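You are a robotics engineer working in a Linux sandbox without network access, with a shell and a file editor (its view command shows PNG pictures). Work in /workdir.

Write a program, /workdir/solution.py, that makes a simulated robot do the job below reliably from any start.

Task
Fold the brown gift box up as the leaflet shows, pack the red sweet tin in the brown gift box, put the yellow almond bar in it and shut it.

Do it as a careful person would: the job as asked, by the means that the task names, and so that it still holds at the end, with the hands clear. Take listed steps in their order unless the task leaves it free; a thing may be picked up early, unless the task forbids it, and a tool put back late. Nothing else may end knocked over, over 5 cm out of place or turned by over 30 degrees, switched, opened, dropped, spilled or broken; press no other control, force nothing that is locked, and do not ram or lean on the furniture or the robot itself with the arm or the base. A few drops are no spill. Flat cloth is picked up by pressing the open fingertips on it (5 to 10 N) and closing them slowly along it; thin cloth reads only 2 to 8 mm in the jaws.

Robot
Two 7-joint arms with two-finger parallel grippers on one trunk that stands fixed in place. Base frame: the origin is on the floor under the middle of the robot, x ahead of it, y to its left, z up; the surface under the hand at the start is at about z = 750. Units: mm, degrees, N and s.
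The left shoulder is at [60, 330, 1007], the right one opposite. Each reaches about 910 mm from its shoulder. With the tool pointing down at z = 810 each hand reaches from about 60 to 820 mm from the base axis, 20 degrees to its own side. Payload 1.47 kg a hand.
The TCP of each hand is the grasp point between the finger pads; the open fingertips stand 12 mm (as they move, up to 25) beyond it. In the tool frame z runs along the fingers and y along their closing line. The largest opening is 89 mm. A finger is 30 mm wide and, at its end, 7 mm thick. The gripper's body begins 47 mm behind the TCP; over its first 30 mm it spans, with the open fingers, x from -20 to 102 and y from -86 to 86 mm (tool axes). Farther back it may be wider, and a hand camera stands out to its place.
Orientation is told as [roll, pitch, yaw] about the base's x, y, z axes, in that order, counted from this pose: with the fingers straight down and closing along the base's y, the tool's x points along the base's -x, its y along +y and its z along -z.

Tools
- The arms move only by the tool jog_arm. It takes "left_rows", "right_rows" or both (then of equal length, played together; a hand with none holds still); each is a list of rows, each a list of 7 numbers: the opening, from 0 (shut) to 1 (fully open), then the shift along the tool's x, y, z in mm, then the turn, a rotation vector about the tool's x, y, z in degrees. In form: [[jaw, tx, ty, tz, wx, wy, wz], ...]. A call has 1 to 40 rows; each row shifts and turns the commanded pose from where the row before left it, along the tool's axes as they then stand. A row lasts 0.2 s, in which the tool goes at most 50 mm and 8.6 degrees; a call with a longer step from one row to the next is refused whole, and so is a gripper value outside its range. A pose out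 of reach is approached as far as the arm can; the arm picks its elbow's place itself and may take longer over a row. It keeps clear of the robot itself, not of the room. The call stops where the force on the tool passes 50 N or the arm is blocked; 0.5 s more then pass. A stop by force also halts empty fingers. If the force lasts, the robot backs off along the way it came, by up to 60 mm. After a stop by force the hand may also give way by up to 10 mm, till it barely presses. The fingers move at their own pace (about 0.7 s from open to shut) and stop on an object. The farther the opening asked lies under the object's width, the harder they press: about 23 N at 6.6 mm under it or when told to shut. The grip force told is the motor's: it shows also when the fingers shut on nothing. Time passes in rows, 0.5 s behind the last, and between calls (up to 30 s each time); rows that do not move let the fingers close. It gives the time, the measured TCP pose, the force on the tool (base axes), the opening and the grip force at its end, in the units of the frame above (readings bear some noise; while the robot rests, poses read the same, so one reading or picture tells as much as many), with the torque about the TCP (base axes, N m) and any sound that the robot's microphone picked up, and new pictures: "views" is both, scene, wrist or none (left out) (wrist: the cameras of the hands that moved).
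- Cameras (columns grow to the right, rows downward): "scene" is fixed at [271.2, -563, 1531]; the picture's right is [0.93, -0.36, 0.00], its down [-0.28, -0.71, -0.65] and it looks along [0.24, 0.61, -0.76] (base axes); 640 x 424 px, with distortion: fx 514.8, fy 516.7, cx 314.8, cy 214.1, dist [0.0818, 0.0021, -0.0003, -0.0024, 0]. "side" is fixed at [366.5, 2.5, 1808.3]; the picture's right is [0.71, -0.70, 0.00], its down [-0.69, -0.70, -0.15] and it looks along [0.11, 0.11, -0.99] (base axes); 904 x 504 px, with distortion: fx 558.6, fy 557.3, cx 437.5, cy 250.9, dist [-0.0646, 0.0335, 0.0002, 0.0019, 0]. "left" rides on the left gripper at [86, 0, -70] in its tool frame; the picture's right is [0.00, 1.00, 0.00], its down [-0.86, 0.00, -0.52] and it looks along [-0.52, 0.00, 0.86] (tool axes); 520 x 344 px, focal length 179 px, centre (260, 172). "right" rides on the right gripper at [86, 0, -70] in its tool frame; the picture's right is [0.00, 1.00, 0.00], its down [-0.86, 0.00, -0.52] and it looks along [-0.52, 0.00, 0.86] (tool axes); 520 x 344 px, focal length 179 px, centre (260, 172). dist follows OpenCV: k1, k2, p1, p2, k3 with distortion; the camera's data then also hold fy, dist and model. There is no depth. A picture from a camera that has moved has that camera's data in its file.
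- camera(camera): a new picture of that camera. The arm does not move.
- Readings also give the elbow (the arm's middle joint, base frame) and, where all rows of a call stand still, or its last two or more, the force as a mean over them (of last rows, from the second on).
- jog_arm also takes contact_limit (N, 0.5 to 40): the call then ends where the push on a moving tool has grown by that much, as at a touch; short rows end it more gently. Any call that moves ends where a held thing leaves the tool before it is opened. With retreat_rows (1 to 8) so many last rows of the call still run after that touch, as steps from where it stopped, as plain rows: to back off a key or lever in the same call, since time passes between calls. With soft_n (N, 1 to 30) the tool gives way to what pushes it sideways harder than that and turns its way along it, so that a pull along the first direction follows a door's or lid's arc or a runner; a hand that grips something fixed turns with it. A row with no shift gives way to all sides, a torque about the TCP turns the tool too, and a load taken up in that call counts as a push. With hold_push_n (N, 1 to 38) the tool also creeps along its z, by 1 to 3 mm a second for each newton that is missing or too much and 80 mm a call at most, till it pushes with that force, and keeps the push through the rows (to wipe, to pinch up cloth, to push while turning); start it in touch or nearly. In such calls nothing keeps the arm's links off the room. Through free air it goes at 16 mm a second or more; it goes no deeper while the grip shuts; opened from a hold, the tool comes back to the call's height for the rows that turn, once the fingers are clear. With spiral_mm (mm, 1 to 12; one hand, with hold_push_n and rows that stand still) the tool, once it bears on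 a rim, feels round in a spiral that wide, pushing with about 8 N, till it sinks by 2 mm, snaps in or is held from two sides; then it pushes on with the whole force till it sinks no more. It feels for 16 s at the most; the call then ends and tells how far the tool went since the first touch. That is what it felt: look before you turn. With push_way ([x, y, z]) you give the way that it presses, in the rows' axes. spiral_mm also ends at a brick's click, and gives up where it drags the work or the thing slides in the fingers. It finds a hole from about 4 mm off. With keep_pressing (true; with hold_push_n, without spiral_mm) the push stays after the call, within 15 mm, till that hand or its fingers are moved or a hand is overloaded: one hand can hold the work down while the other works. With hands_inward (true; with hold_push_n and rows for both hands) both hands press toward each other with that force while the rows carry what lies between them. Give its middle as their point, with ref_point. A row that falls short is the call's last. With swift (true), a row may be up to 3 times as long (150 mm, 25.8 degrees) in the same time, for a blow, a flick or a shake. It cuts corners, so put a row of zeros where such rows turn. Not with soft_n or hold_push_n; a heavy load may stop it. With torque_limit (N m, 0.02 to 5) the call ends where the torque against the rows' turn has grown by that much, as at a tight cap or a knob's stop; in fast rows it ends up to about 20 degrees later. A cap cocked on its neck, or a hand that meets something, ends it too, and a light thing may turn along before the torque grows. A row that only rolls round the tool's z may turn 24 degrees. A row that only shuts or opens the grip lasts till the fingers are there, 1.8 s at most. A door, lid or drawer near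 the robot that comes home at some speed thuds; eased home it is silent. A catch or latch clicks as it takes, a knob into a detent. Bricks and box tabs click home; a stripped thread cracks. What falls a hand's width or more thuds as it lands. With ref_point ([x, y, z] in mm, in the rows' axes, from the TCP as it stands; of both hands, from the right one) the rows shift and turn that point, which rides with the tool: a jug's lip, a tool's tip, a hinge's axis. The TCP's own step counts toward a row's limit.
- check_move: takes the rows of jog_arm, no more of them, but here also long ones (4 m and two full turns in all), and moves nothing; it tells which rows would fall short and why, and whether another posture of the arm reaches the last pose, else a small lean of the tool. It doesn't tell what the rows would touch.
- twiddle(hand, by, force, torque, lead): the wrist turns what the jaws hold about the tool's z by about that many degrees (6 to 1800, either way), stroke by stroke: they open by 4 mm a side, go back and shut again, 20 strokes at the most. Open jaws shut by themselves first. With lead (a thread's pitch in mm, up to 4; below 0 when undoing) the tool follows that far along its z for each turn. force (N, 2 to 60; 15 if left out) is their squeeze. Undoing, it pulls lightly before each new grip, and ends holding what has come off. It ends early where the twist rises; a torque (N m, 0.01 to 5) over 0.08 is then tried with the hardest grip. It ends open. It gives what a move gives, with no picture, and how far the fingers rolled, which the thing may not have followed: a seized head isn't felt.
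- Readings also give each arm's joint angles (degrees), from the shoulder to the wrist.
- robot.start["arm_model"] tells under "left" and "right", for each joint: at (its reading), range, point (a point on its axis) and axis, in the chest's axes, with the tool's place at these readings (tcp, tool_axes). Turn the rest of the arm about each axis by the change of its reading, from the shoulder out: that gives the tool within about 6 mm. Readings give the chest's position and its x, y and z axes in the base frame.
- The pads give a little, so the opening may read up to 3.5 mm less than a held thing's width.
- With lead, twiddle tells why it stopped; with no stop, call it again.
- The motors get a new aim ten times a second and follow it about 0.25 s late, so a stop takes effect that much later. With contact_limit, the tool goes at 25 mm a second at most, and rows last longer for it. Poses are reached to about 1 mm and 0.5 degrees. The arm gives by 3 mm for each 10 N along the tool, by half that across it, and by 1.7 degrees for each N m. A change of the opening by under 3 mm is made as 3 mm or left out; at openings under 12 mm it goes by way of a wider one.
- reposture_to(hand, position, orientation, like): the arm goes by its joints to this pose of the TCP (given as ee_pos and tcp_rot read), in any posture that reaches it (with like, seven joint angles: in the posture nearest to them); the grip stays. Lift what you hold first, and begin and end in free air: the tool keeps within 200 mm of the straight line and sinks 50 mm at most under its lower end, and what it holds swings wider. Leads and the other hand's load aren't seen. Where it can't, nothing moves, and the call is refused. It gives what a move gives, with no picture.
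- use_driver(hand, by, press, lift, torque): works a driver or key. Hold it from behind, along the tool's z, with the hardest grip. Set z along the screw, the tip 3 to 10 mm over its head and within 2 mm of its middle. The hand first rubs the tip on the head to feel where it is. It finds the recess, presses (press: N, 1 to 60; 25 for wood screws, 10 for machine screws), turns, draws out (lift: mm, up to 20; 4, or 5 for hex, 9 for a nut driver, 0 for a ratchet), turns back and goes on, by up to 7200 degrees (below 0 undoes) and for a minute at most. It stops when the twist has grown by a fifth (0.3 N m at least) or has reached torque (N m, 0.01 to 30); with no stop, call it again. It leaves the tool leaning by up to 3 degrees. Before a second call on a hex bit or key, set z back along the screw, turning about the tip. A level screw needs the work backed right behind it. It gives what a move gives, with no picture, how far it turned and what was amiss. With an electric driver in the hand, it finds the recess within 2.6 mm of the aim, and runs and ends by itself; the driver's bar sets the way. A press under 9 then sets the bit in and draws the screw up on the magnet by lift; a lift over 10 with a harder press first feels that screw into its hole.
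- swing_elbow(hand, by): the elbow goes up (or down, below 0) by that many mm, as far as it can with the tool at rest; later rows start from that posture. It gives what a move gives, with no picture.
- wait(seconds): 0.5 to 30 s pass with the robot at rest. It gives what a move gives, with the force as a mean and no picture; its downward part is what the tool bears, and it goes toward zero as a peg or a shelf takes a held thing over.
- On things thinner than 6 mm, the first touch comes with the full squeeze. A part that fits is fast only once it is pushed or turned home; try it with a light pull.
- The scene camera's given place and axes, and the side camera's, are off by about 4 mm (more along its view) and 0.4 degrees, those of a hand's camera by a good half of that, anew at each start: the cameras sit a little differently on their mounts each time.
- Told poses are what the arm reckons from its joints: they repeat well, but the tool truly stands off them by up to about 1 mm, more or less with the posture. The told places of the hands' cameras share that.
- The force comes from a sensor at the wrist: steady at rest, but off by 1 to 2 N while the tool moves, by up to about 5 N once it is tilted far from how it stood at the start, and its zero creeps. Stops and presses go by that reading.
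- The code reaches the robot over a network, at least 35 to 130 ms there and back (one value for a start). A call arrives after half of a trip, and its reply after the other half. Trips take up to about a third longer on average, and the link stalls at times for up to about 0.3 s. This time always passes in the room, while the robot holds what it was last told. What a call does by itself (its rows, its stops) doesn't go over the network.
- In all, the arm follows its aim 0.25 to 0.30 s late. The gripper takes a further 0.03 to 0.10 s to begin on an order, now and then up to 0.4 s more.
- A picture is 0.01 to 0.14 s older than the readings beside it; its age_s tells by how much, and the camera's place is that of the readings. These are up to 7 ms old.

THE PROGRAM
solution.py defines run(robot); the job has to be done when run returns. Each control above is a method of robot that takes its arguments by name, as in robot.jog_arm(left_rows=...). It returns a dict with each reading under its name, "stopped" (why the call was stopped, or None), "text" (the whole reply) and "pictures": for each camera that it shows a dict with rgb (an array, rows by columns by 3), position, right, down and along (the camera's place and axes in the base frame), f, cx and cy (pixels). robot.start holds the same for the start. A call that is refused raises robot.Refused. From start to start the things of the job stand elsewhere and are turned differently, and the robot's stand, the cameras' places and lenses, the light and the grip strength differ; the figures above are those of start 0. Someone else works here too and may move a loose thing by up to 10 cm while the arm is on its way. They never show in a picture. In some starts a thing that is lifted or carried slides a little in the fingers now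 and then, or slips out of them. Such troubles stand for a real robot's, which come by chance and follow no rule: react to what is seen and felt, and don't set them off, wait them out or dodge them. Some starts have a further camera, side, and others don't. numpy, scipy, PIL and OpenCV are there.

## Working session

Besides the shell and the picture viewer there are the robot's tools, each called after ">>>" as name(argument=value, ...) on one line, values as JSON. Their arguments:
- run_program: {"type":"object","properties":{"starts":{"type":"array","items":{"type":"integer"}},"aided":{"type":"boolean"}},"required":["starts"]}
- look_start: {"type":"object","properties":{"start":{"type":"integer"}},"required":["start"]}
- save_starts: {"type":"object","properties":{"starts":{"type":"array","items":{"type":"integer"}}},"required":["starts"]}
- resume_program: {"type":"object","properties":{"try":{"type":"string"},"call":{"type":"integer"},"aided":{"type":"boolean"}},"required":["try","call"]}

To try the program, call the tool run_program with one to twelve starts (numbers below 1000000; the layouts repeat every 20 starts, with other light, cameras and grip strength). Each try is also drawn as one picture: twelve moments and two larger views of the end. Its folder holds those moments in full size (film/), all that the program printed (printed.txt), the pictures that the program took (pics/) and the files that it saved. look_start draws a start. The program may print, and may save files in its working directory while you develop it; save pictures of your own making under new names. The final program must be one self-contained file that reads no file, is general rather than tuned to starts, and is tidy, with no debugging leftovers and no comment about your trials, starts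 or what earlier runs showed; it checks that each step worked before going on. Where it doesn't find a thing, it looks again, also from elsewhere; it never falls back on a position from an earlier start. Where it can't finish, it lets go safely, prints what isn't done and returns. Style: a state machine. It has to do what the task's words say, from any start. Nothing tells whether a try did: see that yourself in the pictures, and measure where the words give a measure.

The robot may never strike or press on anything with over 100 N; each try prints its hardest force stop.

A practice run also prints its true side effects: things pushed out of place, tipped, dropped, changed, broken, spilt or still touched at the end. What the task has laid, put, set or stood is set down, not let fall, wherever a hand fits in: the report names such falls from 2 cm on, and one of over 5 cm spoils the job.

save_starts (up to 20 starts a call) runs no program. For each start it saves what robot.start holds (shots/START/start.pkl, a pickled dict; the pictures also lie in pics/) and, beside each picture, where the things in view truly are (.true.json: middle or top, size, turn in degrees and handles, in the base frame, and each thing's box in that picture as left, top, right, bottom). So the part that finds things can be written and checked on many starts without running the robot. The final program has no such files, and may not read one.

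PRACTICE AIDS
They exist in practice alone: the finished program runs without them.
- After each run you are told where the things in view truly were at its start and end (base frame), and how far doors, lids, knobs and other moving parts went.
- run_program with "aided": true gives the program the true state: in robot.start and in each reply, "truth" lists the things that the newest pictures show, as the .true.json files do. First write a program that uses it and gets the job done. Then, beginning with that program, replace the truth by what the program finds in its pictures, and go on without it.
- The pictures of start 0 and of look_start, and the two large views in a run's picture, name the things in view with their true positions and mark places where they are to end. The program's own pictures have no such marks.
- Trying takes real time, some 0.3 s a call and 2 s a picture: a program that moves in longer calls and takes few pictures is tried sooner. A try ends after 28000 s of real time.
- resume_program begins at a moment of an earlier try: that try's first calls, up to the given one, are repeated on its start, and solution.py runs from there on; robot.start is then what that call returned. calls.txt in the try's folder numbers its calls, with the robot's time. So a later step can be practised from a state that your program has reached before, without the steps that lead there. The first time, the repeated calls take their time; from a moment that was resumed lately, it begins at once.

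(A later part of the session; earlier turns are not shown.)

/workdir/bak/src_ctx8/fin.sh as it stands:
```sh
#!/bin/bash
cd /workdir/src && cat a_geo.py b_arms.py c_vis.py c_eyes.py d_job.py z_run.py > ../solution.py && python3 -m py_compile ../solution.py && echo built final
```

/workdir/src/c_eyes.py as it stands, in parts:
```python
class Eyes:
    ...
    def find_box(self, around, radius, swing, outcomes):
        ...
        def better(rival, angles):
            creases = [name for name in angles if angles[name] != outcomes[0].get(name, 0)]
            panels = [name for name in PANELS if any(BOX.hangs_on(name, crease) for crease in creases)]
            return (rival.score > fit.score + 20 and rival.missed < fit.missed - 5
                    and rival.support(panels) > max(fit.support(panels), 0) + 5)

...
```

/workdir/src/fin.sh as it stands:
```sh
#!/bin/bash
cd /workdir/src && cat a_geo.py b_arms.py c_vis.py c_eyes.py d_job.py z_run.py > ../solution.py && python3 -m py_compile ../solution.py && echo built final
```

```bash
cd /workdir; cat src/d_job.py | head -420
```

```text
# ---------------------------------------------------------------- poses
# Each is given in the frame of the hand's own side of the box.

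EDGE_OF_TIP = (16, 0)

# Places (Y, Z) of the inner and the outer fingertip that roll a side flap over its ears.
OVER_THE_TOP = ((84, 112, 84.1, 111.9), (80, 111, 95, 98), (77, 110, 108, 84), (74, 108, 118, 71),
                (65, 101, 112, 66), (59, 93, 108, 61), (55, 83, 104, 57))
GATHER_AGAIN = ((135, 125, 180, 70), (105, 92, 152, 40), (85, 95, 130, 43), (70, 98, 115, 48),
                (58, 95, 101, 50), (55, 83, 101, 52))
DOWN_THE_INSIDE = ((54, 72, 101, 52), (54, 64, 100, 48), (53, 54, 100, 43), (53, 45, 100, 38),
                   (56, 35, 100, 31), (62, 25, 100, 25), (67, 19, 100, 19), (72, 15, 100, 15))


def parked(side, yaw, opening=0):
    """Clear of the box, with room for the camera to swing round."""
    return side.pose((-30, 290, 170), (0, 10), yaw, opening)


def front_grip(side, opening=0, up=0, roll=0, out=0, wall=90):
    """Holding the front wall from above; `out` draws the fingers back along themselves."""
    pose = side.pose((-64 - opening / 6, 30 + out * sin(30), 35 + up + out * cos(30)), (0, 30 + roll), 270, opening)
    return side.swung(pose, (-64, 0, 1.5), 0, wall - 90, 0)


def flap_pose(side, crease, flat, inward, angle, radius, lean, yaw):
    """The closed fingertips against the outer face of a flap that is folded by this angle."""
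    along = cos(angle) * flat + sin(angle) * inward
    outward = sin(angle) * flat - cos(angle) * inward
    normal = attitude(side.pose((0, 0, 0), lean, yaw)).T @ side.axes @ outward
    spot = -np.clip(normal[:2] * 3, -1, 1) * (16, 7 * side.side)
    return side.pose(crease + radius * along + 1.5 * outward, lean, yaw, 0, spot)


def straddle(side, inner_y, inner_z, outer_y, outer_z):
    """The fingertips at two places on either side of a side wall."""
    inner, span = vec(inner_y, inner_z), vec(outer_y - inner_y, outer_z - inner_z)
    lean = math.degrees(math.atan2(-span[1], span[0]))
    return side.pose((-3, *(inner + span / 2)), (0, lean), 0, np.hypot(*span))


def item_grip(frame, item, x=0, y=0, z=0, opening=0):
    """Holding an item across its width, when the middle of its underside is at this place."""
    return shifted(frame.pose((x - 10, y, z + 10), (-15, 0), 0, item.width), opening=opening)


def side_wall(side, outer, top, inner):
    return {('outer', side): outer, ('top', side): top, ('inner', side): inner}


# ---------------------------------------------------------------- the job

class Job:
    """The states of the job. Each returns the state that follows it. A step's first state looks
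    whether the step is done, and the step's last state leads back to it."""

    def __init__(self, robot):
        self.arms, self.eyes = Arms(robot), Eyes(robot)
        self.box, self.edge, self.angles = None, None, {}
        self.side, self.holder, self.looked_after = 1, None, robot.start
        self.eared, self.walled, self.to_pack = [], [], [TIN, BAR]
        self.spot, self.packed_side, self.lid_went_home = None, None, False

    # ------------------------------------------------------------ looking

    def sides(self):
        """The box's frame for the hand on the side being worked on, and for the other hand."""
        near = self.box.toward(self.side)
        return near, near.opposite

    def take_pictures(self):
        if self.looked_after is not self.arms.reading:
            self.eyes.look()
            self.looked_after = self.arms.reading

    def look(self, *rivals):
        """Update the box's place. Each rival gives other angles that some creases may have, and these get measured."""
        self.take_pictures()
        outcomes = [self.angles] + [{**self.angles, **rival} for rival in rivals]
        fit = self.eyes.find_box(self.box, 120, 12, outcomes)
        if not fit:
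            raise Trouble('the box is not to be seen')
        self.box = fit.frame
        self.angles.update({name: fit.angles[name] for rival in rivals for name in rival})
        return self.sides()

    def measure(self, crease, *guesses):
        """The angle of a crease, which is either as expected or folded less, near one of the guesses."""
        expected = self.angles.setdefault(crease, 0)
        self.look(*[{crease: guess} for guess in guesses if guess < expected + 10])
        return self.angles[crease]

    def seek(self, name, find):
        """What `find` makes of the pictures; where it finds nothing, the hands look from elsewhere."""
        for viewpoint in (None, (380, 200, 320), (330, 420, 280), (520, 330, 300)):
            if viewpoint:
                self.clear_hands()
                self.arms.fly({hand: [Frame(0, 0, 0, s).pose(viewpoint)] for hand, s in SIDE.items()}, rest=1)
            self.take_pictures()
            found = find()
            if found:
                return found
        raise Trouble(f'{name} is not to be found')

    # ------------------------------------------------------------ moves that several states use

    def by_parking(self, side, yaw, opening=0):
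        """A way to the parking place. An arm whose joints have wound up is first brought back to its usual posture."""
        arms = self.arms

        def unturned():
            return parked(side, (arms.aim[side.hand][5] - side.yaw) * side.side, opening)

        if arms.wound_up(side.hand):
            arms.go(side, unturned(), side.moved(unturned(), 0, 60, 130), roughly=True)
            arms.reposture(side.hand, side.point(-30, 350, 330))
        return [unturned(), parked(side, yaw, opening)]

    def hold_front_wall(self, near_way):
        """The far hand takes hold of the front wall, unless it has it, while the near one goes its way."""
        arms, (near, far) = self.arms, self.sides()
        if self.holder == far.side:
            arms.fly({near.hand: near_way(near)})
            return
        self.leave_front_wall()
        arms.fly({near.hand: near_way(near),
                  far.hand: self.by_parking(far, 270, 70) + [front_grip(far, 70, out=130)]}, rest=1)
        near, far = self.look()
        arms.fly({far.hand: [front_grip(far, 70, out=100), front_grip(far, 70)],
                  near.hand: near_way(near)[-1:]}, rest=1)
        arms.go(far, front_grip(far, 35), front_grip(far), rest=3)
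        self.holder, self.angles['front'] = far.side, 90
        self.check_pinch(far, 'the front wall')

    def check_pinch(self, side, name):
        if not 1.5 < self.arms.opening(side.hand) < 12:
            raise Trouble(f'{name} is not in the fingers')

    def leave_front_wall(self):
        if self.holder:
            side, self.holder = self.box.toward(self.holder), None
            self.arms.go(side, front_grip(side, 30))
            self.arms.go(side, front_grip(side, 30, out=60), front_grip(side, 30, out=130))

    def bear_down(self, side, end, spot, goal, force):
        """Lean on an over-folded wall, which gives way slowly, until it is down to the goal angle."""
        last = 0
        for _ in range(15):
            self.arms.press(side, force, (-0.3 * end, 0, -0.95), rest=3)
            x, _, z = self.arms.fingertip(side, spot)
            radius = math.hypot(64 - end * x, z - 1.5)
            angle = 180 - math.degrees(math.asin((z - 1.5) / radius) - math.asin(1.5 / radius))
            if angle > goal or goal - 4 < angle < last + 0.3:
                return
            last = angle

    def clear_hands(self):
        """Let go of everything safely, draw the hands back along their fingers, and park them."""
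        if not self.box:
            return
        arms, self.holder = self.arms, None
        for side in self.sides():
            pose = arms.measured(side.hand)
            if arms.carrying and side.side == self.side:
                self.put_back()
            elif pose[6] < arms.opening(side.hand) - 1.5:
                arms.go(side, shifted(pose, opening=min(FULL_OPENING, arms.opening(side.hand) + 16)))
            pose = arms.measured(side.hand)
            _, y, z = arms.fingertip(side)
            if y < 270 and z < 260 or z < 100:
                pose = shifted(pose, attitude(pose) @ vec(0, 0, -110))
                arms.go(side, pose, side.moved(pose, 0, max(0, 290 - side.local(pose[:3])[1]), 0),
                        step=25, roughly=True)
            arms.fly({side.hand: self.by_parking(side, 0)})

    def recover(self):
        self.clear_hands()
        if self.box:
            self.box = self.seek('the box', lambda: self.eyes.find_box(self.box, 200, 48, [self.angles])).frame

    # ------------------------------------------------------------ finding the blank and bringing it to the edge

    def survey(self):
        for hand, s in SIDE.items():
            if self.arms.reading[hand + '_joint angles'][6] > 0:
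                self.arms.reposture(hand, (400, 220 * s, 1080))
        self.box = self.seek('the box', lambda: self.eyes.find_box(Frame(550, 0, 0), 250, 60, [{}])).frame
        self.edge = self.seek("the table's edge", lambda: self.eyes.table_edge(self.box.origin))
        return self.check_front

    def pull_to_edge(self):
        """Push the blank by its side flaps until its front wall stands out over the table's edge."""
        arms, seen = self.arms, self.box

        def behind(frame, hand, x, z):
            pose = frame.toward(SIDE[hand]).pose((x, 195, z), (-10, 0), 0, 0, EDGE_OF_TIP)
            pose[5] = 0
            return pose

        arms.fly({hand: [behind(self.box, hand, 60, 110)] for hand in SIDE}, rest=1)
        self.look()
        if self.box.distance(seen) > 15:
            return self.pull_to_edge
        x, y, _ = self.edge.local(self.box.origin)
        goal = self.edge.at(min(x, 88), y, 0)
        arms.fly({hand: [behind(self.box, hand, 76, 25)] for hand in SIDE}, rest=1)
        arms.move({hand: [behind(self.box, hand, 76, 3)] for hand in SIDE}, step=12)
        arms.move({hand: [arms.aim[hand]] for hand in SIDE}, rest=2, hold_push_n=3)
        arms.move({hand: [np.r_[behind(goal, hand, 60, 0)[:2], arms.aim[hand][2:]]] for hand in SIDE},
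                  step=14, hold_push_n=3)
        arms.move({hand: [shifted(arms.aim[hand], (6, 0, 10)), shifted(arms.aim[hand], (6, 0, 45))] for hand in SIDE})
        self.box = goal
        return self.check_front

    # ------------------------------------------------------------ front and back wall

    def check_front(self):
        if self.measure('front', 0, 35) > 55:
            return self.check_back
        self.side = -1 if self.box.origin[1] > 0 else 1
        overhangs = self.edge.local(self.box.origin)[0] < 97 and abs(self.box.yaw - self.edge.yaw) < 5
        return self.raise_front if overhangs else self.pull_to_edge

    def raise_front(self):
        """Hook the front wall from below and fold it far over, since it springs back."""
        arms, (near, far) = self.arms, self.sides()
        hold = far.pose((25, 40, 3), (20, 0), 180, 71, EDGE_OF_TIP)

        def hook(x, z, lean=35):
            return near.pose((x, 45, z), (-lean, 0), 180, 0, EDGE_OF_TIP)

        def arc(angle, radius=50, lean=35):
            out, up = polar(angle, radius)
            return hook(-64 - out, 1.5 + up, lean)

        arms.fly({near.hand: [near.pose((-20, 220, 150), yaw=90), near.pose((-110, 200, 150), (-15, 0), 180)],
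                  far.hand: [far.pose((40, 150, 110), (5, 0), 90, 71), far.moved(hold, 0, 0, 60),
                             far.moved(hold, 0, 0, 20)]}, rest=1)
        arms.go(far, far.moved(hold, 0, 0, 2))
        arms.press(far, 26, rest=3)
        if self.look()[0].distance(near) > 12:
            raise Trouble('the blank has moved')
        arms.fly({near.hand: [hook(-150, 60), hook(-140, 5), hook(-135, -25)]})
        arms.go(near, hook(-112, -25), hook(-112, 10), *map(arc, (30, 50, 70, 90, 105, 120)),
                arc(135, 52, 30), arc(146, 52, 20))
        self.bear_down(near, -1, EDGE_OF_TIP, 147, 15)
        arms.go(near, arc(125, 56))
        arms.go(near, arc(105, 56), arc(85, 56), near.moved(arc(65, 56), 0, 0, 20), near.moved(arc(65, 56), 0, 60, 80))
        arms.back_off(far, 0, 0, 40)
        self.angles['front'] = 75
        return self.check_front

    def check_back(self):
        if self.measure('back', 0, 35, 70) < 84:
            return self.raise_back
        self.side = -self.side
        return self.check_ears

    def raise_back(self):
        """Get a finger under the lid's wing and swing the lid up; then fold the back wall far over."""
        arms, (near, far) = self.arms, self.sides()

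        def grip(z, opening=0, roll=0):
            return far.pose((-64 - 3 * (opening > 0), 20, z), (0, roll), 90, opening)

        def under_wing(angle, y=113, behind=None):
            out, up = polar(angle, np.interp(angle, (25, 45), (135, 155)), angle / 4.5 if behind is None else behind)
            return near.pose((64 + out, y, up), (0, 65), 90, 0, EDGE_OF_TIP)

        def on_wall(angle, radius=52, y=50, lean=(18, 20)):
            out, up = polar(angle, radius)
            return near.pose((64 + out, y, 1.5 + up), lean, 90, 0, (0, 7))

        def hold_down(*way):
            arms.fly({far.hand: [*way[:-1], far.moved(way[-1], 0, 0, 20)]}, rest=1)
            arms.go(far, far.moved(way[-1], 0, 0, 2))
            arms.press(far, 30, rest=3)

        arms.fly({near.hand: [near.pose((-60, 230, 150), (0, 10), 150), near.pose((150, 220, 120), (0, 40), 90),
                              under_wing(25, 190, 0)],
                  far.hand: [far.pose((0, 40, 110), (5, 0), 140, 71), grip(90, 53)]})
        if self.angles['back'] < 25:
            arms.fly({far.hand: [grip(35, 53)]}, rest=1)
            arms.go(far, grip(35))
            arms.fly({near.hand: [under_wing(17, 190, 0)], far.hand: [grip(115, 0, 10)]}, rest=1)
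            arms.go(near, under_wing(17, behind=0))
            self.check_pinch(far, 'the front wall')
            arms.go(far, grip(35))
            arms.go(far, grip(35, 44))
        else:
            arms.go(near, under_wing(17, 190, 0), under_wing(17, behind=0))
        on_floor = far.pose((-15, 25, 3), opening=FULL_OPENING)
        hold_down(grip(100, 44), far.moved(on_floor, 0, 0, 90), on_floor)
        arms.go(near, *map(under_wing, (28, 40, 52, 64, 76, 88, 100, 85, 70, 55, 40)))
        arms.back_off(far, 0, 0, 70)
        hold_down(far.pose((-10, 190, 80), (0, 20), 20, FULL_OPENING),
                  far.pose((0, 200, 3), (0, 45), 90, FULL_OPENING, (-16, 0)))
        self.angles['back'], self.angles['wing', near.side] = max(36, self.angles['back']), 9
        if self.measure('back', 0, 36) < 25:
            raise Trouble('the back wall did not come up')

        near, far = self.sides()
        down_the_lid = [on_wall(105, 120, 100, (22, 50)), on_wall(112, 90, 75, (25, 35)), on_wall(120)]
        arms.go(near, *map(under_wing, (52, 64, 76, 88, 100)), *down_the_lid)
        arms.go(near, on_wall(135, 55, lean=(12, 12)), on_wall(150, 55, lean=(12, 12)), step=10)
        self.bear_down(near, 1, (0, 7), 159, 33)
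        arms.wait(1)
        arms.go(near, on_wall(125))
        self.angles.update({'back': 95, 'front': 62, ('back ear', 1): -39, ('back ear', -1): -39})
        arms.fly({near.hand: down_the_lid[1::-1] + [under_wing(95), under_wing(80), under_wing(78, 210)]})
        arms.back_off(far, 0, 0, 60)
        return self.check_back

    # ------------------------------------------------------------ ears

    def check_ears(self):
        if min(self.measure(('front ear', self.side), -5, 40), self.measure(('back ear', self.side), -39, 0, 40)) < 65:
            return self.fold_ears
        self.eared.append(self.side)
        if -self.side in self.eared:
            return self.check_side
        self.side = -self.side
        return self.check_ears

    def fold_ears(self):
        arms = self.arms

        def ear(side, end, angle):
            late = np.interp(angle * end, (0, 70), (0, 1))
            radius = np.interp(angle, (60, 90, 105, 125, 160), (40, 30, 22, 23, 36))
            lean = np.interp(angle, (80, 130), (55, 45)) if end > 0 else 47
            return flap_pose(side, vec(64 * end, 94.5, 24.5), vec(0, 1, 0), vec(-end, 0, 0), angle, radius,
                             (-18 * late, lean), 13 * late)

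        def behind(side, end, x, y=0, z=0):
            return side.moved(ear(side, end, 0), end * x, y, z)

        self.hold_front_wall(lambda side: self.by_parking(side, 0) + [behind(side, -1, 30, 110, 60)])
        near, far = self.sides()
        inward = vec(min(self.edge.origin[0] + 145, 470) - self.box.origin[0], 0, 0)
        if inward[0] > 10:
            arms.go(far, shifted(front_grip(far, up=2), inward), shifted(front_grip(far), inward), step=20)
            self.box = self.box.at(*self.box.axes.T @ inward)
        near, far = self.look()
        if self.angles['front ear', near.side] < 65:
            arms.fly({near.hand: [behind(near, -1, 30, 60, 20)]})
            arms.go(near, behind(near, -1, 25), *[ear(near, -1, a) for a in (*range(0, 141, 20), 155, 168)], rest=2)
            self.angles['front ear', near.side] = 88
            arms.go(near, *[ear(near, -1, a) for a in (140, 120, 100, 80, 60)])
        arms.fly({near.hand: [near.moved(ear(near, -1, 60), 0, 70, 40), behind(near, 1, 0, 100, 50),
                              behind(near, 1, 70, 90, 30), behind(near, 1, 70, 40, 5)]})
        arms.go(near, behind(near, 1, 65, -18), behind(near, 1, 30, -10),
                *[ear(near, 1, a) for a in (*range(0, 141, 20), 152, 163)], rest=8)
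        self.angles['back ear', near.side], self.angles['back'] = 85, 82
        arms.go(near, *[ear(near, 1, a) for a in (140, 120, 100, 80, 55)], near.moved(ear(near, 1, 55), 0, 70, 25))
        return self.check_ears

    # ------------------------------------------------------------ side walls

    def check_side(self):
        s = self.side
        if ('outer', s) not in self.angles:
            return self.raise_side
        if s not in self.walled:
            self.look(side_wall(s, 0, 0, 0), side_wall(s, 35, 5, 5), side_wall(s, 51, 43, 50), side_wall(s, 90, 90, 90))
            if self.angles['top', s] < 25:
                return self.raise_side
            if self.angles['outer', s] < 80:
                return self.gather_side
            self.walled.append(s)
        self.angles.update({**side_wall(s, 90, 90, 90), ('front ear', s): 90, ('back ear', s): 90, 'back': 88})
        if -s in self.walled:
            return self.check_lid_flaps
        self.side = -s
        return self.check_side

    def raise_side(self):
        """Tip the box, get a finger under the side flap and swing it up."""
        arms, first = self.arms, not self.walled

        def under(side, y, z, lean=60, yaw=90, x=-25):
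            return side.pose((x, y, z), (0, lean), yaw, 0, (16 * sin(yaw), -7 * cos(yaw)))

        def arc(angle, *how):
            out, up = polar(angle, 112)
            return under(near, 97.7 + out, 1.5 + up, *how)

        def way_in(side):
            parking = self.by_parking(side, 90)
            return ([under(side, 250, 110, 50, 45)] if self.holder == -side.side else parking) + [under(side, 265, 60)]

        self.hold_front_wall(way_in)
        near, far = self.sides()
        arms.go(far, front_grip(far, up=33, roll=12), rest=1)
        arms.go(near, under(near, 250, 52), under(near, 205, 50))
        self.check_pinch(far, 'the front wall')
        arms.go(far, front_grip(far, up=1, wall=80 if first else 90))
        arms.press(far, 12)
        self.angles.update(side_wall(near.side, 18, 7, 6), front=80 if first else 90)
        near, far = self.look(side_wall(near.side, 0, 0, 0))
        if self.angles['outer', near.side] < 10:
            raise Trouble('the finger is not under the side flap')
        arms.go(near, arc(40), arc(55, 55, 80), arc(70, 50, 45), arc(85, 45, 10, -15), arc(97, 45, 0, -10))
        arms.go(far, front_grip(far, wall=88 if first else 90))
        self.angles.update(side_wall(near.side, 90, 7, 6), front=88)
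        self.roll_side(OVER_THE_TOP, 5)
        return self.seat_side

    def gather_side(self):
        """Catch a side flap that was rolled and has sprung open."""
        def way_in(side):
            return self.by_parking(side, 0, 70) + [side.moved(straddle(side, *GATHER_AGAIN[0]), 0, 50, 40)]

        self.hold_front_wall(way_in)
        self.roll_side(GATHER_AGAIN, 8)
        return self.seat_side

    def roll_side(self, places, step):
```

```bash
cd /workdir; cat src/d_job.py | tail -n +421; cat src/z_run.py
```

```text
        near, _ = self.look()
        self.angles.update(side_wall(near.side, 51, 43, 50))
        self.arms.go(near, *[straddle(near, *place) for place in places + DOWN_THE_INSIDE], step=step, swing=4)

    def seat_side(self):
        """Squeeze the rolled wall, then press its top with the palm until its two tabs click into the floor."""
        arms, (near, _), clicks = self.arms, self.sides(), self.arms.clicks

        def astride(z, opening, x=-3, lean=0):
            return near.pose((x, 94.5, z), (-lean, 0), 0, opening)

        for height in (19, 21, 23, 23, 23):
            gap = max(10, arms.opening(near.hand) - 8)
            arms.go(near, shifted(straddle(near, 99.2 - gap, height, 99.2, height), opening=0), rest=3)
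            if arms.opening(near.hand) < 12:
                break
        else:
            raise Trouble('a side wall would not roll in')
        arms.go(near, astride(20, 14), astride(20, 14), astride(28, 14, 20, 33))
        arms.press(near, 8)
        for force in (26, 30, 34):
            if arms.clicks < clicks + 2:
                arms.jaws(near, 0, rest=1)
                arms.press(near, force, rest=4)
                arms.jaws(near, 14, rest=1)
        arms.back_off(near, 0, 0, 4)
        arms.press(near, 24, rest=4)
        arms.go(near, astride(40, 24, 10, 25), astride(90, 24, -10, 15))
        if arms.clicks < clicks + 2:
            raise Trouble('a side wall did not click home')
        self.walled.append(near.side)
        return self.check_side

    # ------------------------------------------------------------ the lid's flaps

    def check_lid_flaps(self):
        self.leave_front_wall()
        tuck, wings = self.measure('tuck', 0, 30), [self.measure(('wing', s), 5, 50) for s in (1, -1)]
        return self.fold_lid_flaps if tuck < 45 or min(wings) < 85 else self.check_packed

    def fold_lid_flaps(self):
        """One hand holds the lid while the other folds the tuck flap; then each folds a wing flat and pinches it."""
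        arms, (near, far) = self.arms, self.sides()

        def on_lid(opening, out=0):
            return near.pose((64, 68 + out * sin(55), 148 + out * cos(55)), (0, 55), 90, opening)

        def tuck(angle):
            return flap_pose(far, vec(64, -25, 189), vec(0, 0, 1), vec(-1, 0, 0), angle, 45, (0, 25), 0)

        def wing(side, angle, out=0):
            sideways, forward = polar(angle, 35, 1.5 + 3.5 * abs(cos(angle)))
            return side.pose((64 - forward, 87 + sideways + out, 145 + out / 2), (0, 60), 90, 44, (16, 25.5))

        def on_wing(side, opening, out=0):
            return side.pose((61, 57 + out, 145 + out / 2), (0, 60), 90, opening, EDGE_OF_TIP)

        def crease_wing(side):
            arms.go(side, *[wing(side, a) for a in range(-45, 136, 15)], step=20)
            arms.go(side, on_wing(side, 25), on_wing(side, 0), rest=3)
            self.angles['wing', side.side] = 100

        way_out = [near.pose((-20, 150, 150), (-10, 10), 0, 24)] if arms.fingertip(near)[1] < 150 else []
        arms.fly({near.hand: way_out + [parked(near, 45, 44), on_lid(44, 150), on_lid(44, 20)],
                  far.hand: self.by_parking(far, 0) + [far.moved(tuck(-30), 0, 200, 70),
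                                                       far.moved(tuck(-30), 0, 0, 50)]})
        arms.go(near, on_lid(44), on_lid(0), rest=3)
        self.check_pinch(near, 'the lid')
        arms.go(far, *map(tuck, (-30, 0, 25, 50, 70, 90, 110, 125)), rest=2)
        self.angles['tuck'] = 62
        arms.go(far, *map(tuck, (100, 75, 50)))
        arms.fly({far.hand: [far.moved(tuck(50), 0, 60, 50), far.pose((60, 190, 260), (0, 35), 45, 44),
                             wing(far, -45, 90), wing(far, -45, 20)]})
        crease_wing(far)
        arms.go(near, on_lid(44), rest=1)
        arms.fly({near.hand: [on_lid(44, 100), wing(near, -45, 70), wing(near, -45, 20)]})
        crease_wing(near)
        arms.wait(3)
        arms.move({side.hand: [on_wing(side, 44), on_wing(side, 44), on_wing(side, 44, 40)] for side in (near, far)})
        arms.fly({side.hand: [on_wing(side, 44, 100), parked(side, 90, 44), parked(side, 0, 44)]
                  for side in (near, far)}, rest=1)
        return self.check_lid_flaps

    # ------------------------------------------------------------ packing

    def check_packed(self):
        self.look()
        while self.to_pack:
            item = self.to_pack[0]
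            self.spot = self.seek(item.name, lambda: self.eyes.find_item(item, self.box, 480))
            x, y, _ = self.box.local(self.spot.origin)
            self.side = 1 if y > 0 else -1
            if abs(x) > 62 or abs(y) > 89:
                return self.pick_up
            self.packed_side = self.side
            self.to_pack.pop(0)
        return self.check_shut

    def facing(self, spot):
        """The item's frame, turned so that the wrist can reach it and its camera keeps clear of the box."""
        near, _ = self.sides()
        yaw = (spot.yaw * near.side + 30) % 180 - 30
        frames = [Frame(*spot.origin[:2], turned * near.side, near.side) for turned in (yaw, yaw + 180)]
        clear = [frame for frame in frames if (np.abs(near.local(frame.point(-125, 0, 0))[:2]) > (95, 125)).any()]
        return (clear + frames)[0]

    def pick_up(self):
        """Come down over the item, looking at it on the way, and take it."""
        arms, item, (near, _) = self.arms, self.to_pack[0], self.sides()
        wide, self.spot = item.width + 26, self.facing(self.spot)
        arms.fly({near.hand: [parked(near, (self.spot.yaw - near.yaw) * near.side, wide)]})
        for height in (110, 35):
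            arms.fly({near.hand: [item_grip(self.spot, item, z=height, opening=wide)]}, rest=1)
            self.eyes.look(near.hand)
            seen = self.eyes.find_item(item, self.spot, 20, 12)
            if not seen or seen.distance(self.spot) > height / 3:
                raise Trouble(f'{item.name} is no longer where it was')
            self.spot = Frame(*seen.origin[:2], seen.yaw, near.side)
        arms.go(near, item_grip(self.spot, item, z=25, opening=wide))
        if not arms.go(near, item_grip(self.spot, item, opening=wide), contact_limit=8):
            raise Trouble(f'the fingers met something beside {item.name}')
        arms.jaws(near, 0)
        if abs(arms.opening(near.hand) - item.width) > 5:
            raise Trouble(f'{item.name} is not in the fingers')
        arms.carrying = True
        return self.put_in

    def put_in(self):
        """Carry the item low to the box, see how it sits in the fingers, and set it down inside."""
        arms, item, (near, _) = self.arms, self.to_pack[0], self.sides()
        x, y = (8, 16) if item is TIN else (2, -24 * self.packed_side * near.side)

        def at(*place, opening=0):
            return item_grip(near, item, *place, opening=opening)

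        beside = Frame(*near.point(-10, 290, 0)[:2], self.spot.yaw, near.side)
        arms.go(near, item_grip(self.spot, item, z=25), item_grip(beside, item, z=25), at(-30, 240, 25),
                at(-55, 170, 45), at(-55, 150, 75), at(-55, y, 75), at(x - 10, y, 75), rest=1)
        near, _ = self.look()
        held = near.at(*arms.fingertip(near) + (10, 0, -10))
        self.eyes.look(near.hand)
        seen = self.eyes.find_item(item, held, 30, 6)
        slid = held.local(seen.origin)[0] if seen else 0
        if abs(slid) > 18 or abs(arms.opening(near.hand) - item.width) > 5:
            raise Trouble(f'{item.name} has slid in the fingers')
        x -= slid
        arms.go(near, at(x - 6, y, 66))
        arms.go(near, at(x - 3, y, 50), at(x, y, 30), at(x, y, -1), contact_limit=4)
        if arms.fingertip(near)[2] > 45:
            raise Trouble(f'{item.name} met the rim of the box')
        arms.carrying = False
        arms.jaws(near, item.width + 7)
        if item is TIN:
            self.push_aside(at(x, y, 25, opening=item.width + 7), at(x, 0, 28))
        else:
            arms.go(near, at(x, y, 25, opening=item.width + 7), at(-60, y, 90, opening=item.width + 7))
        arms.fly({near.hand: [near.pose((-80, 150, 130), (-10, 5)), parked(near, 0)]}, roughly=True)
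        arms.fly({near.hand: self.by_parking(near, 0)})
        return self.check_packed

    def push_aside(self, *way):
        """Slide the tin aside to make room for the bar, but not to where the lid's wing comes down."""
        near, _ = self.sides()

        def pusher(y, z, x=10):
            return near.pose((x, y, z), (-19, 0), 0, 0, (0, 7))

        self.arms.go(near, *way, pusher(-22, 36), pusher(-22, 16))
        self.arms.go(near, pusher(13, 16), step=12)
        self.arms.go(near, pusher(3, 20), pusher(3, 60, -16), pusher(3, 95, -66))

    def put_back(self):
        """Set the carried item down where it was taken from, unless it has left the fingers."""
        arms, item, (near, _) = self.arms, self.to_pack[0], self.sides()
        if arms.opening(near.hand) > item.width - 5:
            y = arms.fingertip(near)[1]
            if y < 170:
                way_out = (-10, y, 85), (-60, y, 90), (-60, 240, 90)
                arms.go(near, *[item_grip(near, item, *place) for place in way_out], roughly=True)
            if arms.wound_up(near.hand):
                arms.go(near, *self.by_parking(near, 0))
            arms.go(near, item_grip(Frame(*near.point(-10, 290, 0)[:2], self.spot.yaw, near.side), item, z=45),
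                    item_grip(self.spot, item, z=35))
            arms.go(near, item_grip(self.spot, item, z=-1), contact_limit=4)
        arms.carrying = False
        arms.jaws(near, item.width + 26)

    # ------------------------------------------------------------ shutting

    def check_shut(self):
        if self.angles.setdefault('lid', 0):
            self.look(*[{'lid': lid, 'tuck': tuck} for lid, tuck in ((0, 62), (25, 65), (50, 70), (70, 102))])
        return None if self.lid_went_home and self.angles['lid'] > 81.5 else self.shut

    def shut(self):
        """Bring the lid down by its corner, with the tuck flap bent in so that it passes behind the front wall."""
        self.side = 1 if self.box.origin[1] > 0 else -1
        arms, (near, far), lid = self.arms, self.sides(), self.angles['lid']

        def faces(lid, tuck):
            """Points (X, Z) on the outside of the lid and of the tuck flap, near the crease between them."""
            crease = vec(64, 64.5) + 124.5 * vec(-sin(lid), cos(lid))
            return (crease + 26 * vec(sin(lid), -cos(lid)) + 1.5 * vec(cos(lid), sin(lid)),
                    crease + 33 * vec(-sin(lid + tuck), cos(lid + tuck)) + 1.5 * vec(cos(lid + tuck), sin(lid + tuck)))

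        def corner(lid, tuck):
            rear, front = faces(lid, tuck)
            lean, opening = math.degrees(math.atan2(*(rear - front)[::-1])), np.hypot(*(rear - front))
            return near.pose((front[0], 0, front[1]), (min(-8, -lean), 0), 90, opening, (0, opening / 2))

        def on_lid(lid, lean):
            rear = faces(lid, 90)[0]
            return near.pose((rear[0], 0, rear[1]), (lean, 0), 90, 40, (0, -20))

        hold, start = far.pose((-20, 94, 66), (0, 58), 0, 0, (0, 7)), corner(lid, 45)
        arms.fly({far.hand: [far.moved(hold, 0, 80, 50), far.moved(hold, 0, 0, 15)],
                  near.hand: [near.pose((-30, 180, 265), (-10, 0), 60, 50), near.moved(start, -5, 0, 35),
                              near.moved(start, 0, 0, 15)]}, rest=1)
        arms.go(far, hold)
        arms.press(far, 25)
        closing = ((5, 70), (15, 85), (28, 98), (42, 106), (55, 112), (62, 114), (69, 114))
        arms.go(near, *[corner(*angles) for angles in closing if angles[0] > lid],
                on_lid(70, -20), on_lid(72, 0), step=20)
        arms.go(far, far.moved(arms.measured(far.hand), 0, 0, 8), far.moved(arms.measured(far.hand), 0, 50, 30))
        self.angles.update(lid=70, tuck=102)
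        if arms.force(near.hand)[2] > 9 or self.measure('tuck', 75) < 93:
            raise Trouble('the tuck flap is not behind the front wall')
        arms.go(near, on_lid(80, 10), on_lid(89, 10), step=12)
        arms.press(near, 10, rest=4)
        self.lid_went_home = arms.fingertip(near, (0, -20))[2] < 66.5
        self.angles.update(lid=90, tuck=90)
        arms.back_off(near, 0, 0, 60)
        arms.fly({near.hand: [parked(near, 90, 40), parked(near, 0, 40)], far.hand: [parked(far, 0)]})
        arms.wait(3)
        return self.check_shut


# ---------------------------------------------------------------- the state machine

# Each step: what it does, the state that checks it, and the states that carry it out.
STEPS = (
    ('find the box', Job.survey),
    ('raise the front wall', Job.check_front, Job.pull_to_edge, Job.raise_front),
    ('raise the back wall', Job.check_back, Job.raise_back),
    ('fold the ears in', Job.check_ears, Job.fold_ears),
    ('roll the side walls in', Job.check_side, Job.raise_side, Job.gather_side, Job.seat_side),
    ("fold the lid's flaps", Job.check_lid_flaps, Job.fold_lid_flaps),
    ('pack the tin and the bar', Job.check_packed, Job.pick_up, Job.put_in),
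    ('shut the lid', Job.check_shut, Job.shut),
)
MOST_VISITS = 6


def run(robot):
    job, visits = Job(robot), Counter()
    state, troubled = job.survey, False
    while state:
        number = next(k for k, step in enumerate(STEPS) if state.__func__ in step)
        aim, check = STEPS[number][:2]
        visit = state.__name__, job.side, len(job.to_pack)
        visits[visit] += 1
        if visits[visit] > MOST_VISITS:
            give_up(job, [step[0] for step in STEPS[number:]])
            return
        try:
            if troubled:
                job.recover()
            state, troubled = state(), False
        except Trouble as trouble:
            print(f'While trying to {aim}: {trouble}.')
            state, troubled = getattr(job, check.__name__), True
    print('The box is folded, packed and shut.')


def give_up(job, left_to_do):
    try:
        job.clear_hands()
    except Trouble as trouble:
        print(f'While clearing the hands: {trouble}.')
    print('Not done: ' + ', '.join(left_to_do) + '.')
```

```bash
cd /workdir; nproc; cp src/c_eyes.py /tmp/c_eyes_strict.py
echo STRICT; time python3 w/rtest.py wrong 'runs/045_start2*/look0*.pkl' 'runs/042_start14[234]/look0*.pkl' | tail -3
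sed -i 's/and rival.support(panels) > max(fit.support(panels), 0) + 5)/and rival.support(panels) > 5)/' src/c_eyes.py
echo RELAXED; python3 w/rtest.py wrong 'runs/045_start2*/look0*.pkl' 'runs/042_start14[234]/look0*.pkl' | tail -3
python3 w/rtest.py 'runs/045_start1042/look*.pkl' 'runs/040_start117/look*.pkl' | tail -20
```

```text
2
STRICT
[(('wrong', 1, 'back', 'ok'), 16), (('wrong', 1, 'back ear', 'bad'), 2), (('wrong', 1, 'back ear', 'ok'), 42), (('wrong', 1, 'front', 'bad'), 3), (('wrong', 1, 'front', 'ok'), 5), (('wrong', 1, 'front ear', 'bad'), 16), (('wrong', 1, 'front ear', 'ok'), 28)]
RELAXED
[(('wrong', 1, 'back', 'ok'), 16), (('wrong', 1, 'back ear', 'bad'), 2), (('wrong', 1, 'back ear', 'ok'), 42), (('wrong', 1, 'front', 'bad'), 3), (('wrong', 1, 'front', 'ok'), 5), (('wrong', 1, 'front ear', 'bad'), 16), (('wrong', 1, 'front ear', 'ok'), 28)]
[(('asis', 0, 'back', 'ok'), 2), (('asis', 0, 'front', 'ok'), 2), (('asis', 0, 'front ear', 'ok'), 6), (('asis', 1, 'back', 'ok'), 4), (('asis', 1, 'front', 'ok'), 4), (('asis', 1, 'front ear', 'ok'), 11), (('wrong', 0, 'front', 'ok'), 1), (('wrong', 1, 'front', 'ok'), 2)]
real	0m56.499s
user	1m48.504s
sys	0m0.468s
```

```bash
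cd /workdir; cp /tmp/c_eyes_strict.py src/c_eyes.py; cd src && ./fin.sh; cd ..; awk 'length>120' solution.py | wc -l; wc -l solution.py; grep -n "open(\|pickle\|truth\|imwrite\|save(" solution.py; grep -n "print(" solution.py; python3 -m pyflakes solution.py 2>&1 | head; cp solution.py bak/final_v2.py; rm -rf bak/src_ctx9; cp -r src bak/src_ctx9; sed -n 1,330p solution.py
```

```text
built final
0
1298 solution.py
1288:            print(f'While trying to {aim}: {trouble}.')
1290:    print('The box is folded, packed and shut.')
1297:        print(f'While clearing the hands: {trouble}.')
1298:    print('Not done: ' + ', '.join(left_to_do) + '.')
python3.13: No module named pyflakes
"""Fold a card gift box, pack a tin and a bar in it and shut it.

Units are mm, degrees, N and s. The box's own frame has its origin in the middle of
its floor, X toward the lid, Y to the left and Z up from the table.
"""
import math
import re
from collections import Counter
from itertools import compress, islice

import cv2
import numpy as np
from scipy import ndimage
from scipy.spatial.transform import Rotation

TABLE = 750.0
REACH = 820.0
SIDE = {'left': 1, 'right': -1}
FULL_OPENING = 88.8
POINTING_DOWN = np.diag([-1.0, 1.0, -1.0])


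class Trouble(Exception):
    """A step did not come out as it should."""


# ---------------------------------------------------------------- geometry

def vec(*values):
    return np.array(values, float)


def sin(angle):
    return math.sin(math.radians(angle))


def cos(angle):
    return math.cos(math.radians(angle))


def grid_of(xs, ys, z):
    return np.stack(np.meshgrid(xs, ys, z), -1).reshape(-1, 3)


def polar(angle, radius, behind=1.5):
    """A point at this radius along a panel that is raised by this angle, a little behind it: (outward, upward)."""
    return radius * cos(angle) + behind * sin(angle), radius * sin(angle) - behind * cos(angle)


def turn(x, y, z):
    return Rotation.from_rotvec([x, y, z], degrees=True).as_matrix()


# A hand's pose is [x, y, z, lean x, lean y, yaw, opening in mm]: the place of the TCP, the
# way that the top of the hand leans, and its turn (0 with its camera toward the robot).

def attitude(pose):
    return turn(-pose[4], pose[3], 0) @ turn(0, 0, pose[5]) @ POINTING_DOWN


def pose_of(position, axes, like):
    """The pose with these tool axes, with its opening and its whole turns of yaw as in `like`."""
    up = -axes[:, 2]
    lean = up[:2] / max(np.hypot(*up[:2]), 1e-9) * math.degrees(math.acos(min(1, up[2])))
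    toward_robot = turn(-lean[1], lean[0], 0).T @ -axes[:, 0]
    yaw = math.degrees(math.atan2(toward_robot[1], toward_robot[0]))
    return np.r_[position, lean, yaw + 360 * round((like[5] - yaw) / 360), like[6]]


def finger_reach(opening):
    """How far the fingertips stand beyond the TCP."""
    return math.sqrt(55.0 ** 2 - (opening / 2 - 8.9) ** 2) - 30.0


def shifted(pose, by=(0, 0, 0), opening=None):
    return np.r_[pose[:3] + by, pose[3:6], pose[6] if opening is None else opening]


class Frame:
    """A level frame. With side -1 it is mirrored, so that +Y is to the right."""

    def __init__(self, x, y, yaw, side=1, z=TABLE):
        self.origin, self.yaw, self.side = vec(x, y, z), yaw, side
        self.axes = turn(0, 0, yaw) @ np.diag([1, side, 1])
        self.hand = 'left' if side > 0 else 'right'

    def toward(self, side):
        return Frame(*self.origin[:2], self.yaw, side, self.origin[2])

    def at(self, *local):
        x, y, z = self.point(*local)
        return Frame(x, y, self.yaw, self.side, z)

    def distance(self, other):
        return np.linalg.norm(self.origin - other.origin)

    @property
    def opposite(self):
        return self.toward(-self.side)

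    def point(self, *local):
        return self.origin + self.axes @ vec(*local)

    def local(self, point):
        return self.axes.T @ (np.asarray(point, float) - self.origin)

    def pose(self, at, lean=(0, 0), yaw=0, opening=0, spot=(0, 0)):
        """The pose that brings a spot of the fingertips (tool x, y from their middle) to `at`."""
        pose = np.r_[0, 0, 0, (self.axes @ vec(*lean, 0))[:2], yaw * self.side + self.yaw, opening]
        pose[:3] = self.point(*at) - attitude(pose) @ vec(spot[0], spot[1] * self.side, finger_reach(opening))
        return pose

    def moved(self, pose, *by):
        return shifted(pose, self.axes @ vec(*by))

    def swung(self, pose, about, *by):
        """The pose turned about a point of this frame, by a rotation vector in its axes."""
        rotation, centre = self.axes @ turn(*by) @ self.axes.T, self.point(*about)
        return pose_of(centre + rotation @ (pose[:3] - centre), rotation @ attitude(pose), pose)


def across(*half):
    """An outline that is symmetric about the X axis, from its left half."""
    return list(half) + [(x, -y) for x, y in reversed(half)]


def cut_blank():
    """Each panel's parent, a point of its crease, the way it extends from there, and its outline."""
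    panels = {
        'floor': (None, (0, 0), (1, 0), across((-64, 97.7), (64, 97.7))),
        'front': ('floor', (-64, 0), (-1, 0), across((-127, 94.5), (-64, 94.5))),
        'back': ('floor', (64, 0), (1, 0), across((64, 94.5), (127, 94.5))),
        'lid': ('back', (127, 0), (1, 0), across((127, 87), (251.5, 87))),
        'tuck': ('lid', (251.5, 0), (1, 0), across((251.5, 82), (289.5, 82), (303.5, 76), (309.5, 62))),
    }
    ear = [(67, 94.5), (67, 150), (71, 154.5), (108.5, 154.5), (122.5, 130), (125, 94.5)]
    wing = [(130, 87), (134, 102), (145, 115), (154, 123), (169, 133), (183, 141), (226, 141), (246, 87)]
    for s in (1, -1):
        for name, parent, crease, outline in (
                ('front ear', 'front', 94.5, [(-x, y) for x, y in ear]),
                ('back ear', 'back', 94.5, ear),
                ('wing', 'lid', 87, wing),
                ('outer', 'floor', 97.7, [(-65, 97.7), (-65, 161), (65, 161), (65, 97.7)]),
                ('top', ('outer', s), 161, [(-62, 161), (-62, 168.3), (62, 168.3), (62, 161)]),
                ('inner', ('top', s), 168.3, [(-61, 168.3), (-58, 229), (58, 229), (61, 168.3)])):
            panels[name, s] = (parent, (0, crease * s), (0, s), [(x, y * s) for x, y in outline])
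    return panels


PANELS = cut_blank()
SIDE_WALLS = {(part, s) for part in ('outer', 'top', 'inner') for s in (1, -1)}


# ---------------------------------------------------------------- arms

class Arms:
    """Moves the hands along lists of poses, and keeps track of where they are told to be."""

    GIVE = 0.45  # mm that a pressing hand is held back from its aim by each newton
    POSTURE = [60, -25, -30, 118, -12, 82, -142]

    def __init__(self, robot):
        self.robot, self.reading = robot, robot.start
        self.aim = {hand: vec(0, 0, 0, 0, 0, 0, self.opening(hand)) for hand in SIDE}
        self.aim = {hand: self.measured(hand) for hand in SIDE}
        self.unsure, self.cramped, self.clicks, self.carrying = set(), set(), 0, False

    def force(self, hand):
        return vec(*self.reading[hand + '_force'])

    def opening(self, hand):
        return min(FULL_OPENING, self.reading[hand + '_gripper_width'])

    def measured(self, hand):
        rotation = Rotation.from_euler('xyz', self.reading[hand + '_tcp_rot'], degrees=True).as_matrix()
        return pose_of(self.reading[hand + '_ee_pos'], rotation @ POINTING_DOWN, self.aim[hand])

    def fingertip(self, frame, spot=(0, 0)):
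        """Where a spot of the fingertips of the frame's hand is, in that frame."""
        pose = self.measured(frame.hand)
        reach = finger_reach(self.opening(frame.hand))
        return frame.local(pose[:3] + attitude(pose) @ vec(spot[0], spot[1] * frame.side, reach))

    def call(self, control, **arguments):
        try:
            self.reading = getattr(self.robot, control)(**arguments)
        except self.robot.Refused as refusal:
            raise Trouble(f'the robot refused a move ({refusal})')
        self.clicks += sum(line.count('click') for line in re.findall(r'heard:.*', self.reading['text']))
        return self.reading

    def rows_along(self, hand, way, step, swing):
        path = [self.aim[hand]]
        for goal in way:
            start = path[-1]
            change = goal[:6] - start[:6]
            count = max(1, math.ceil(max(np.linalg.norm(change[:3]) / step,
                                         (np.linalg.norm(change[3:5]) + abs(change[5])) / swing) - 1e-6))
            path += [np.r_[start[:6] + change * k / count, goal[6]] for k in range(1, count + 1)]
        return path[1:]

    def move(self, ways, step=40, swing=8, rest=0, roughly=False, **options):
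        """Play the ways (hand: poses) together. Tells whether they were played to their end.
        A way that is gone `roughly` may fall short of its poses."""
        paths = {hand: self.rows_along(hand, way, step, swing) for hand, way in ways.items()}
        count = max(map(len, paths.values())) + rest
        paths = {hand: path + path[-1:] * (count - len(path)) for hand, path in paths.items()}
        done = 0
        for _ in range(count // 40 + 5):
            parts = {hand: [self.aim[hand]] + path[done:done + 40] for hand, path in paths.items()}
            rows = {hand + '_rows': [self.row(a, b) for a, b in zip(part, part[1:])] for hand, part in parts.items()}
            reply = self.call('jog_arm', **rows, **options)
            self.take_stock(parts, 'hold_push_n' in options)
            stop = reply['stopped']
            if 'out of reach' in reply['text']:
                self.cramped |= {hand for hand in ways if f'{hand} hand out of reach' in reply['text']}
                if not roughly or stop:
                    raise Trouble('a pose was out of reach')
                return False
            if stop and 'left the tool' in stop:
                if self.carrying:
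                    raise Trouble('a thing slipped out of the fingers')
                if 'hold_push_n' in options:
                    return False
                done += max(1, int(re.search(r'row (\d+)', stop).group(1)) - 1)
            elif stop and 'contact_limit' in options:
                return False
            elif stop:
                raise Trouble(stop)
            else:
                done += 40
            if done >= count:
                return True
            for hand, path in paths.items():
                path[done] = self.rows_along(hand, [path[done]], step * 1.2, swing * 1.05)[0]
        raise Trouble('a move kept being stopped')

    @staticmethod
    def row(start, end):
        axes = attitude(start).T
        rotation = Rotation.from_matrix(axes @ attitude(end)).as_rotvec(degrees=True)
        return [float(v) for v in np.r_[end[6] / FULL_OPENING, axes @ (end[:3] - start[:3]), rotation]]

    def take_stock(self, parts, pressing):
        """Work out the robot's own aim after a call: stops and presses move it off the one given."""
        for hand, part in parts.items():
            self.aim[hand] = part[-1]
            pose = self.measured(hand)
            if pressing:
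                self.aim[hand] = shifted(pose, -self.GIVE * self.force(hand))
                self.unsure.add(hand)
            elif (hand in self.unsure and np.linalg.norm(self.force(hand)) < 5
                  and np.linalg.norm(pose[:3] - part[0][:3]) > 15):
                self.aim[hand] = pose
                self.unsure.discard(hand)
        if self.reading['stopped'] or 'out of reach' in self.reading['text']:
            self.aim = {hand: self.measured(hand) for hand in SIDE}
            self.unsure = set(SIDE)

    def go(self, frame, *way, **options):
        return self.move({frame.hand: way}, **options)

    def fly(self, ways, **options):
        return self.move(ways, step=80, swing=18, swift=True, **options)

    def press(self, frame, force, way=(0, 0, -1), rest=2):
        """Push along `way` with this force, and keep it up until the hand is moved."""
        pose = self.aim[frame.hand]
        self.go(frame, pose, rest=rest, hold_push_n=force, keep_pressing=True,
                push_way=[float(v) for v in attitude(pose).T @ frame.axes @ vec(*way)])

    def jaws(self, frame, opening, rest=0):
        self.go(frame, shifted(self.aim[frame.hand], opening=opening), rest=rest)

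    def back_off(self, frame, *by):
        self.go(frame, frame.moved(self.measured(frame.hand), *by))

    def wound_up(self, hand):
        """Whether the arm's joints have drifted toward their ends."""
        joints = self.reading[hand + '_joint angles']
        return hand in self.cramped or joints[5] < 0 or joints[0] > 145 or joints[2] < -140

    def reposture(self, hand, position):
        self.call('reposture_to', hand=hand, position=[float(v) for v in position], orientation=[0, 0, 0],
                  like=self.POSTURE)
        self.cramped.discard(hand)
        self.aim[hand][5] = 0
        self.aim[hand] = self.measured(hand)

    def wait(self, seconds):
        self.call('wait', seconds=seconds)


# ---------------------------------------------------------------- vision

class Shape:
    """A thing made of flat panels joined by creases, with the ranges of hue that it shows
    and the faintest that its colour gets."""

    def __init__(self, panels, hues, height, thickness, faintest=0.16):
        self.panels, self.hues, self.height, self.thickness, self.faintest = panels, hues, height, thickness, faintest
        self.rims = {name: self.along_rim(np.array(panel[3], float)) for name, panel in panels.items()}

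    @staticmethod
    def along_rim(outline):
        """Points along a convex outline, and the way out of it at each."""
        points, outward = [], []
        for start, end in zip(outline, np.roll(outline, -1, 0)):
            length = np.linalg.norm(end - start)
            count = math.ceil(length / 6)
            normal = vec(end[1] - start[1], start[0] - end[0]) / length
            points += [start + (end - start) * (k + 0.5) / count for k in range(count)]
            outward += [normal * np.sign(normal @ (start - outline.mean(0)))] * count
        return np.array(points), np.array(outward)

    def placed(self, frame, angles):
        """Each panel's axes and origin, with its creases folded by these angles."""
        placed = {None: (frame.axes, frame.point(0, 0, self.height))}
        for name, (parent, crease, (dx, dy), _) in self.panels.items():
            axes, origin = placed[parent]
            folded = axes @ turn(dy * angles.get(name, 0), -dx * angles.get(name, 0), 0)
            placed[name] = folded, origin + (axes - folded) @ vec(*crease, 0)
        del placed[None]
        return placed

    def probes(self, frame, angles):
        """Points that should show the shape's colour, and points that should not."""
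        points = []
        for name, (axes, origin) in self.placed(frame, angles).items():
            rim = self.rims[name][0]
```

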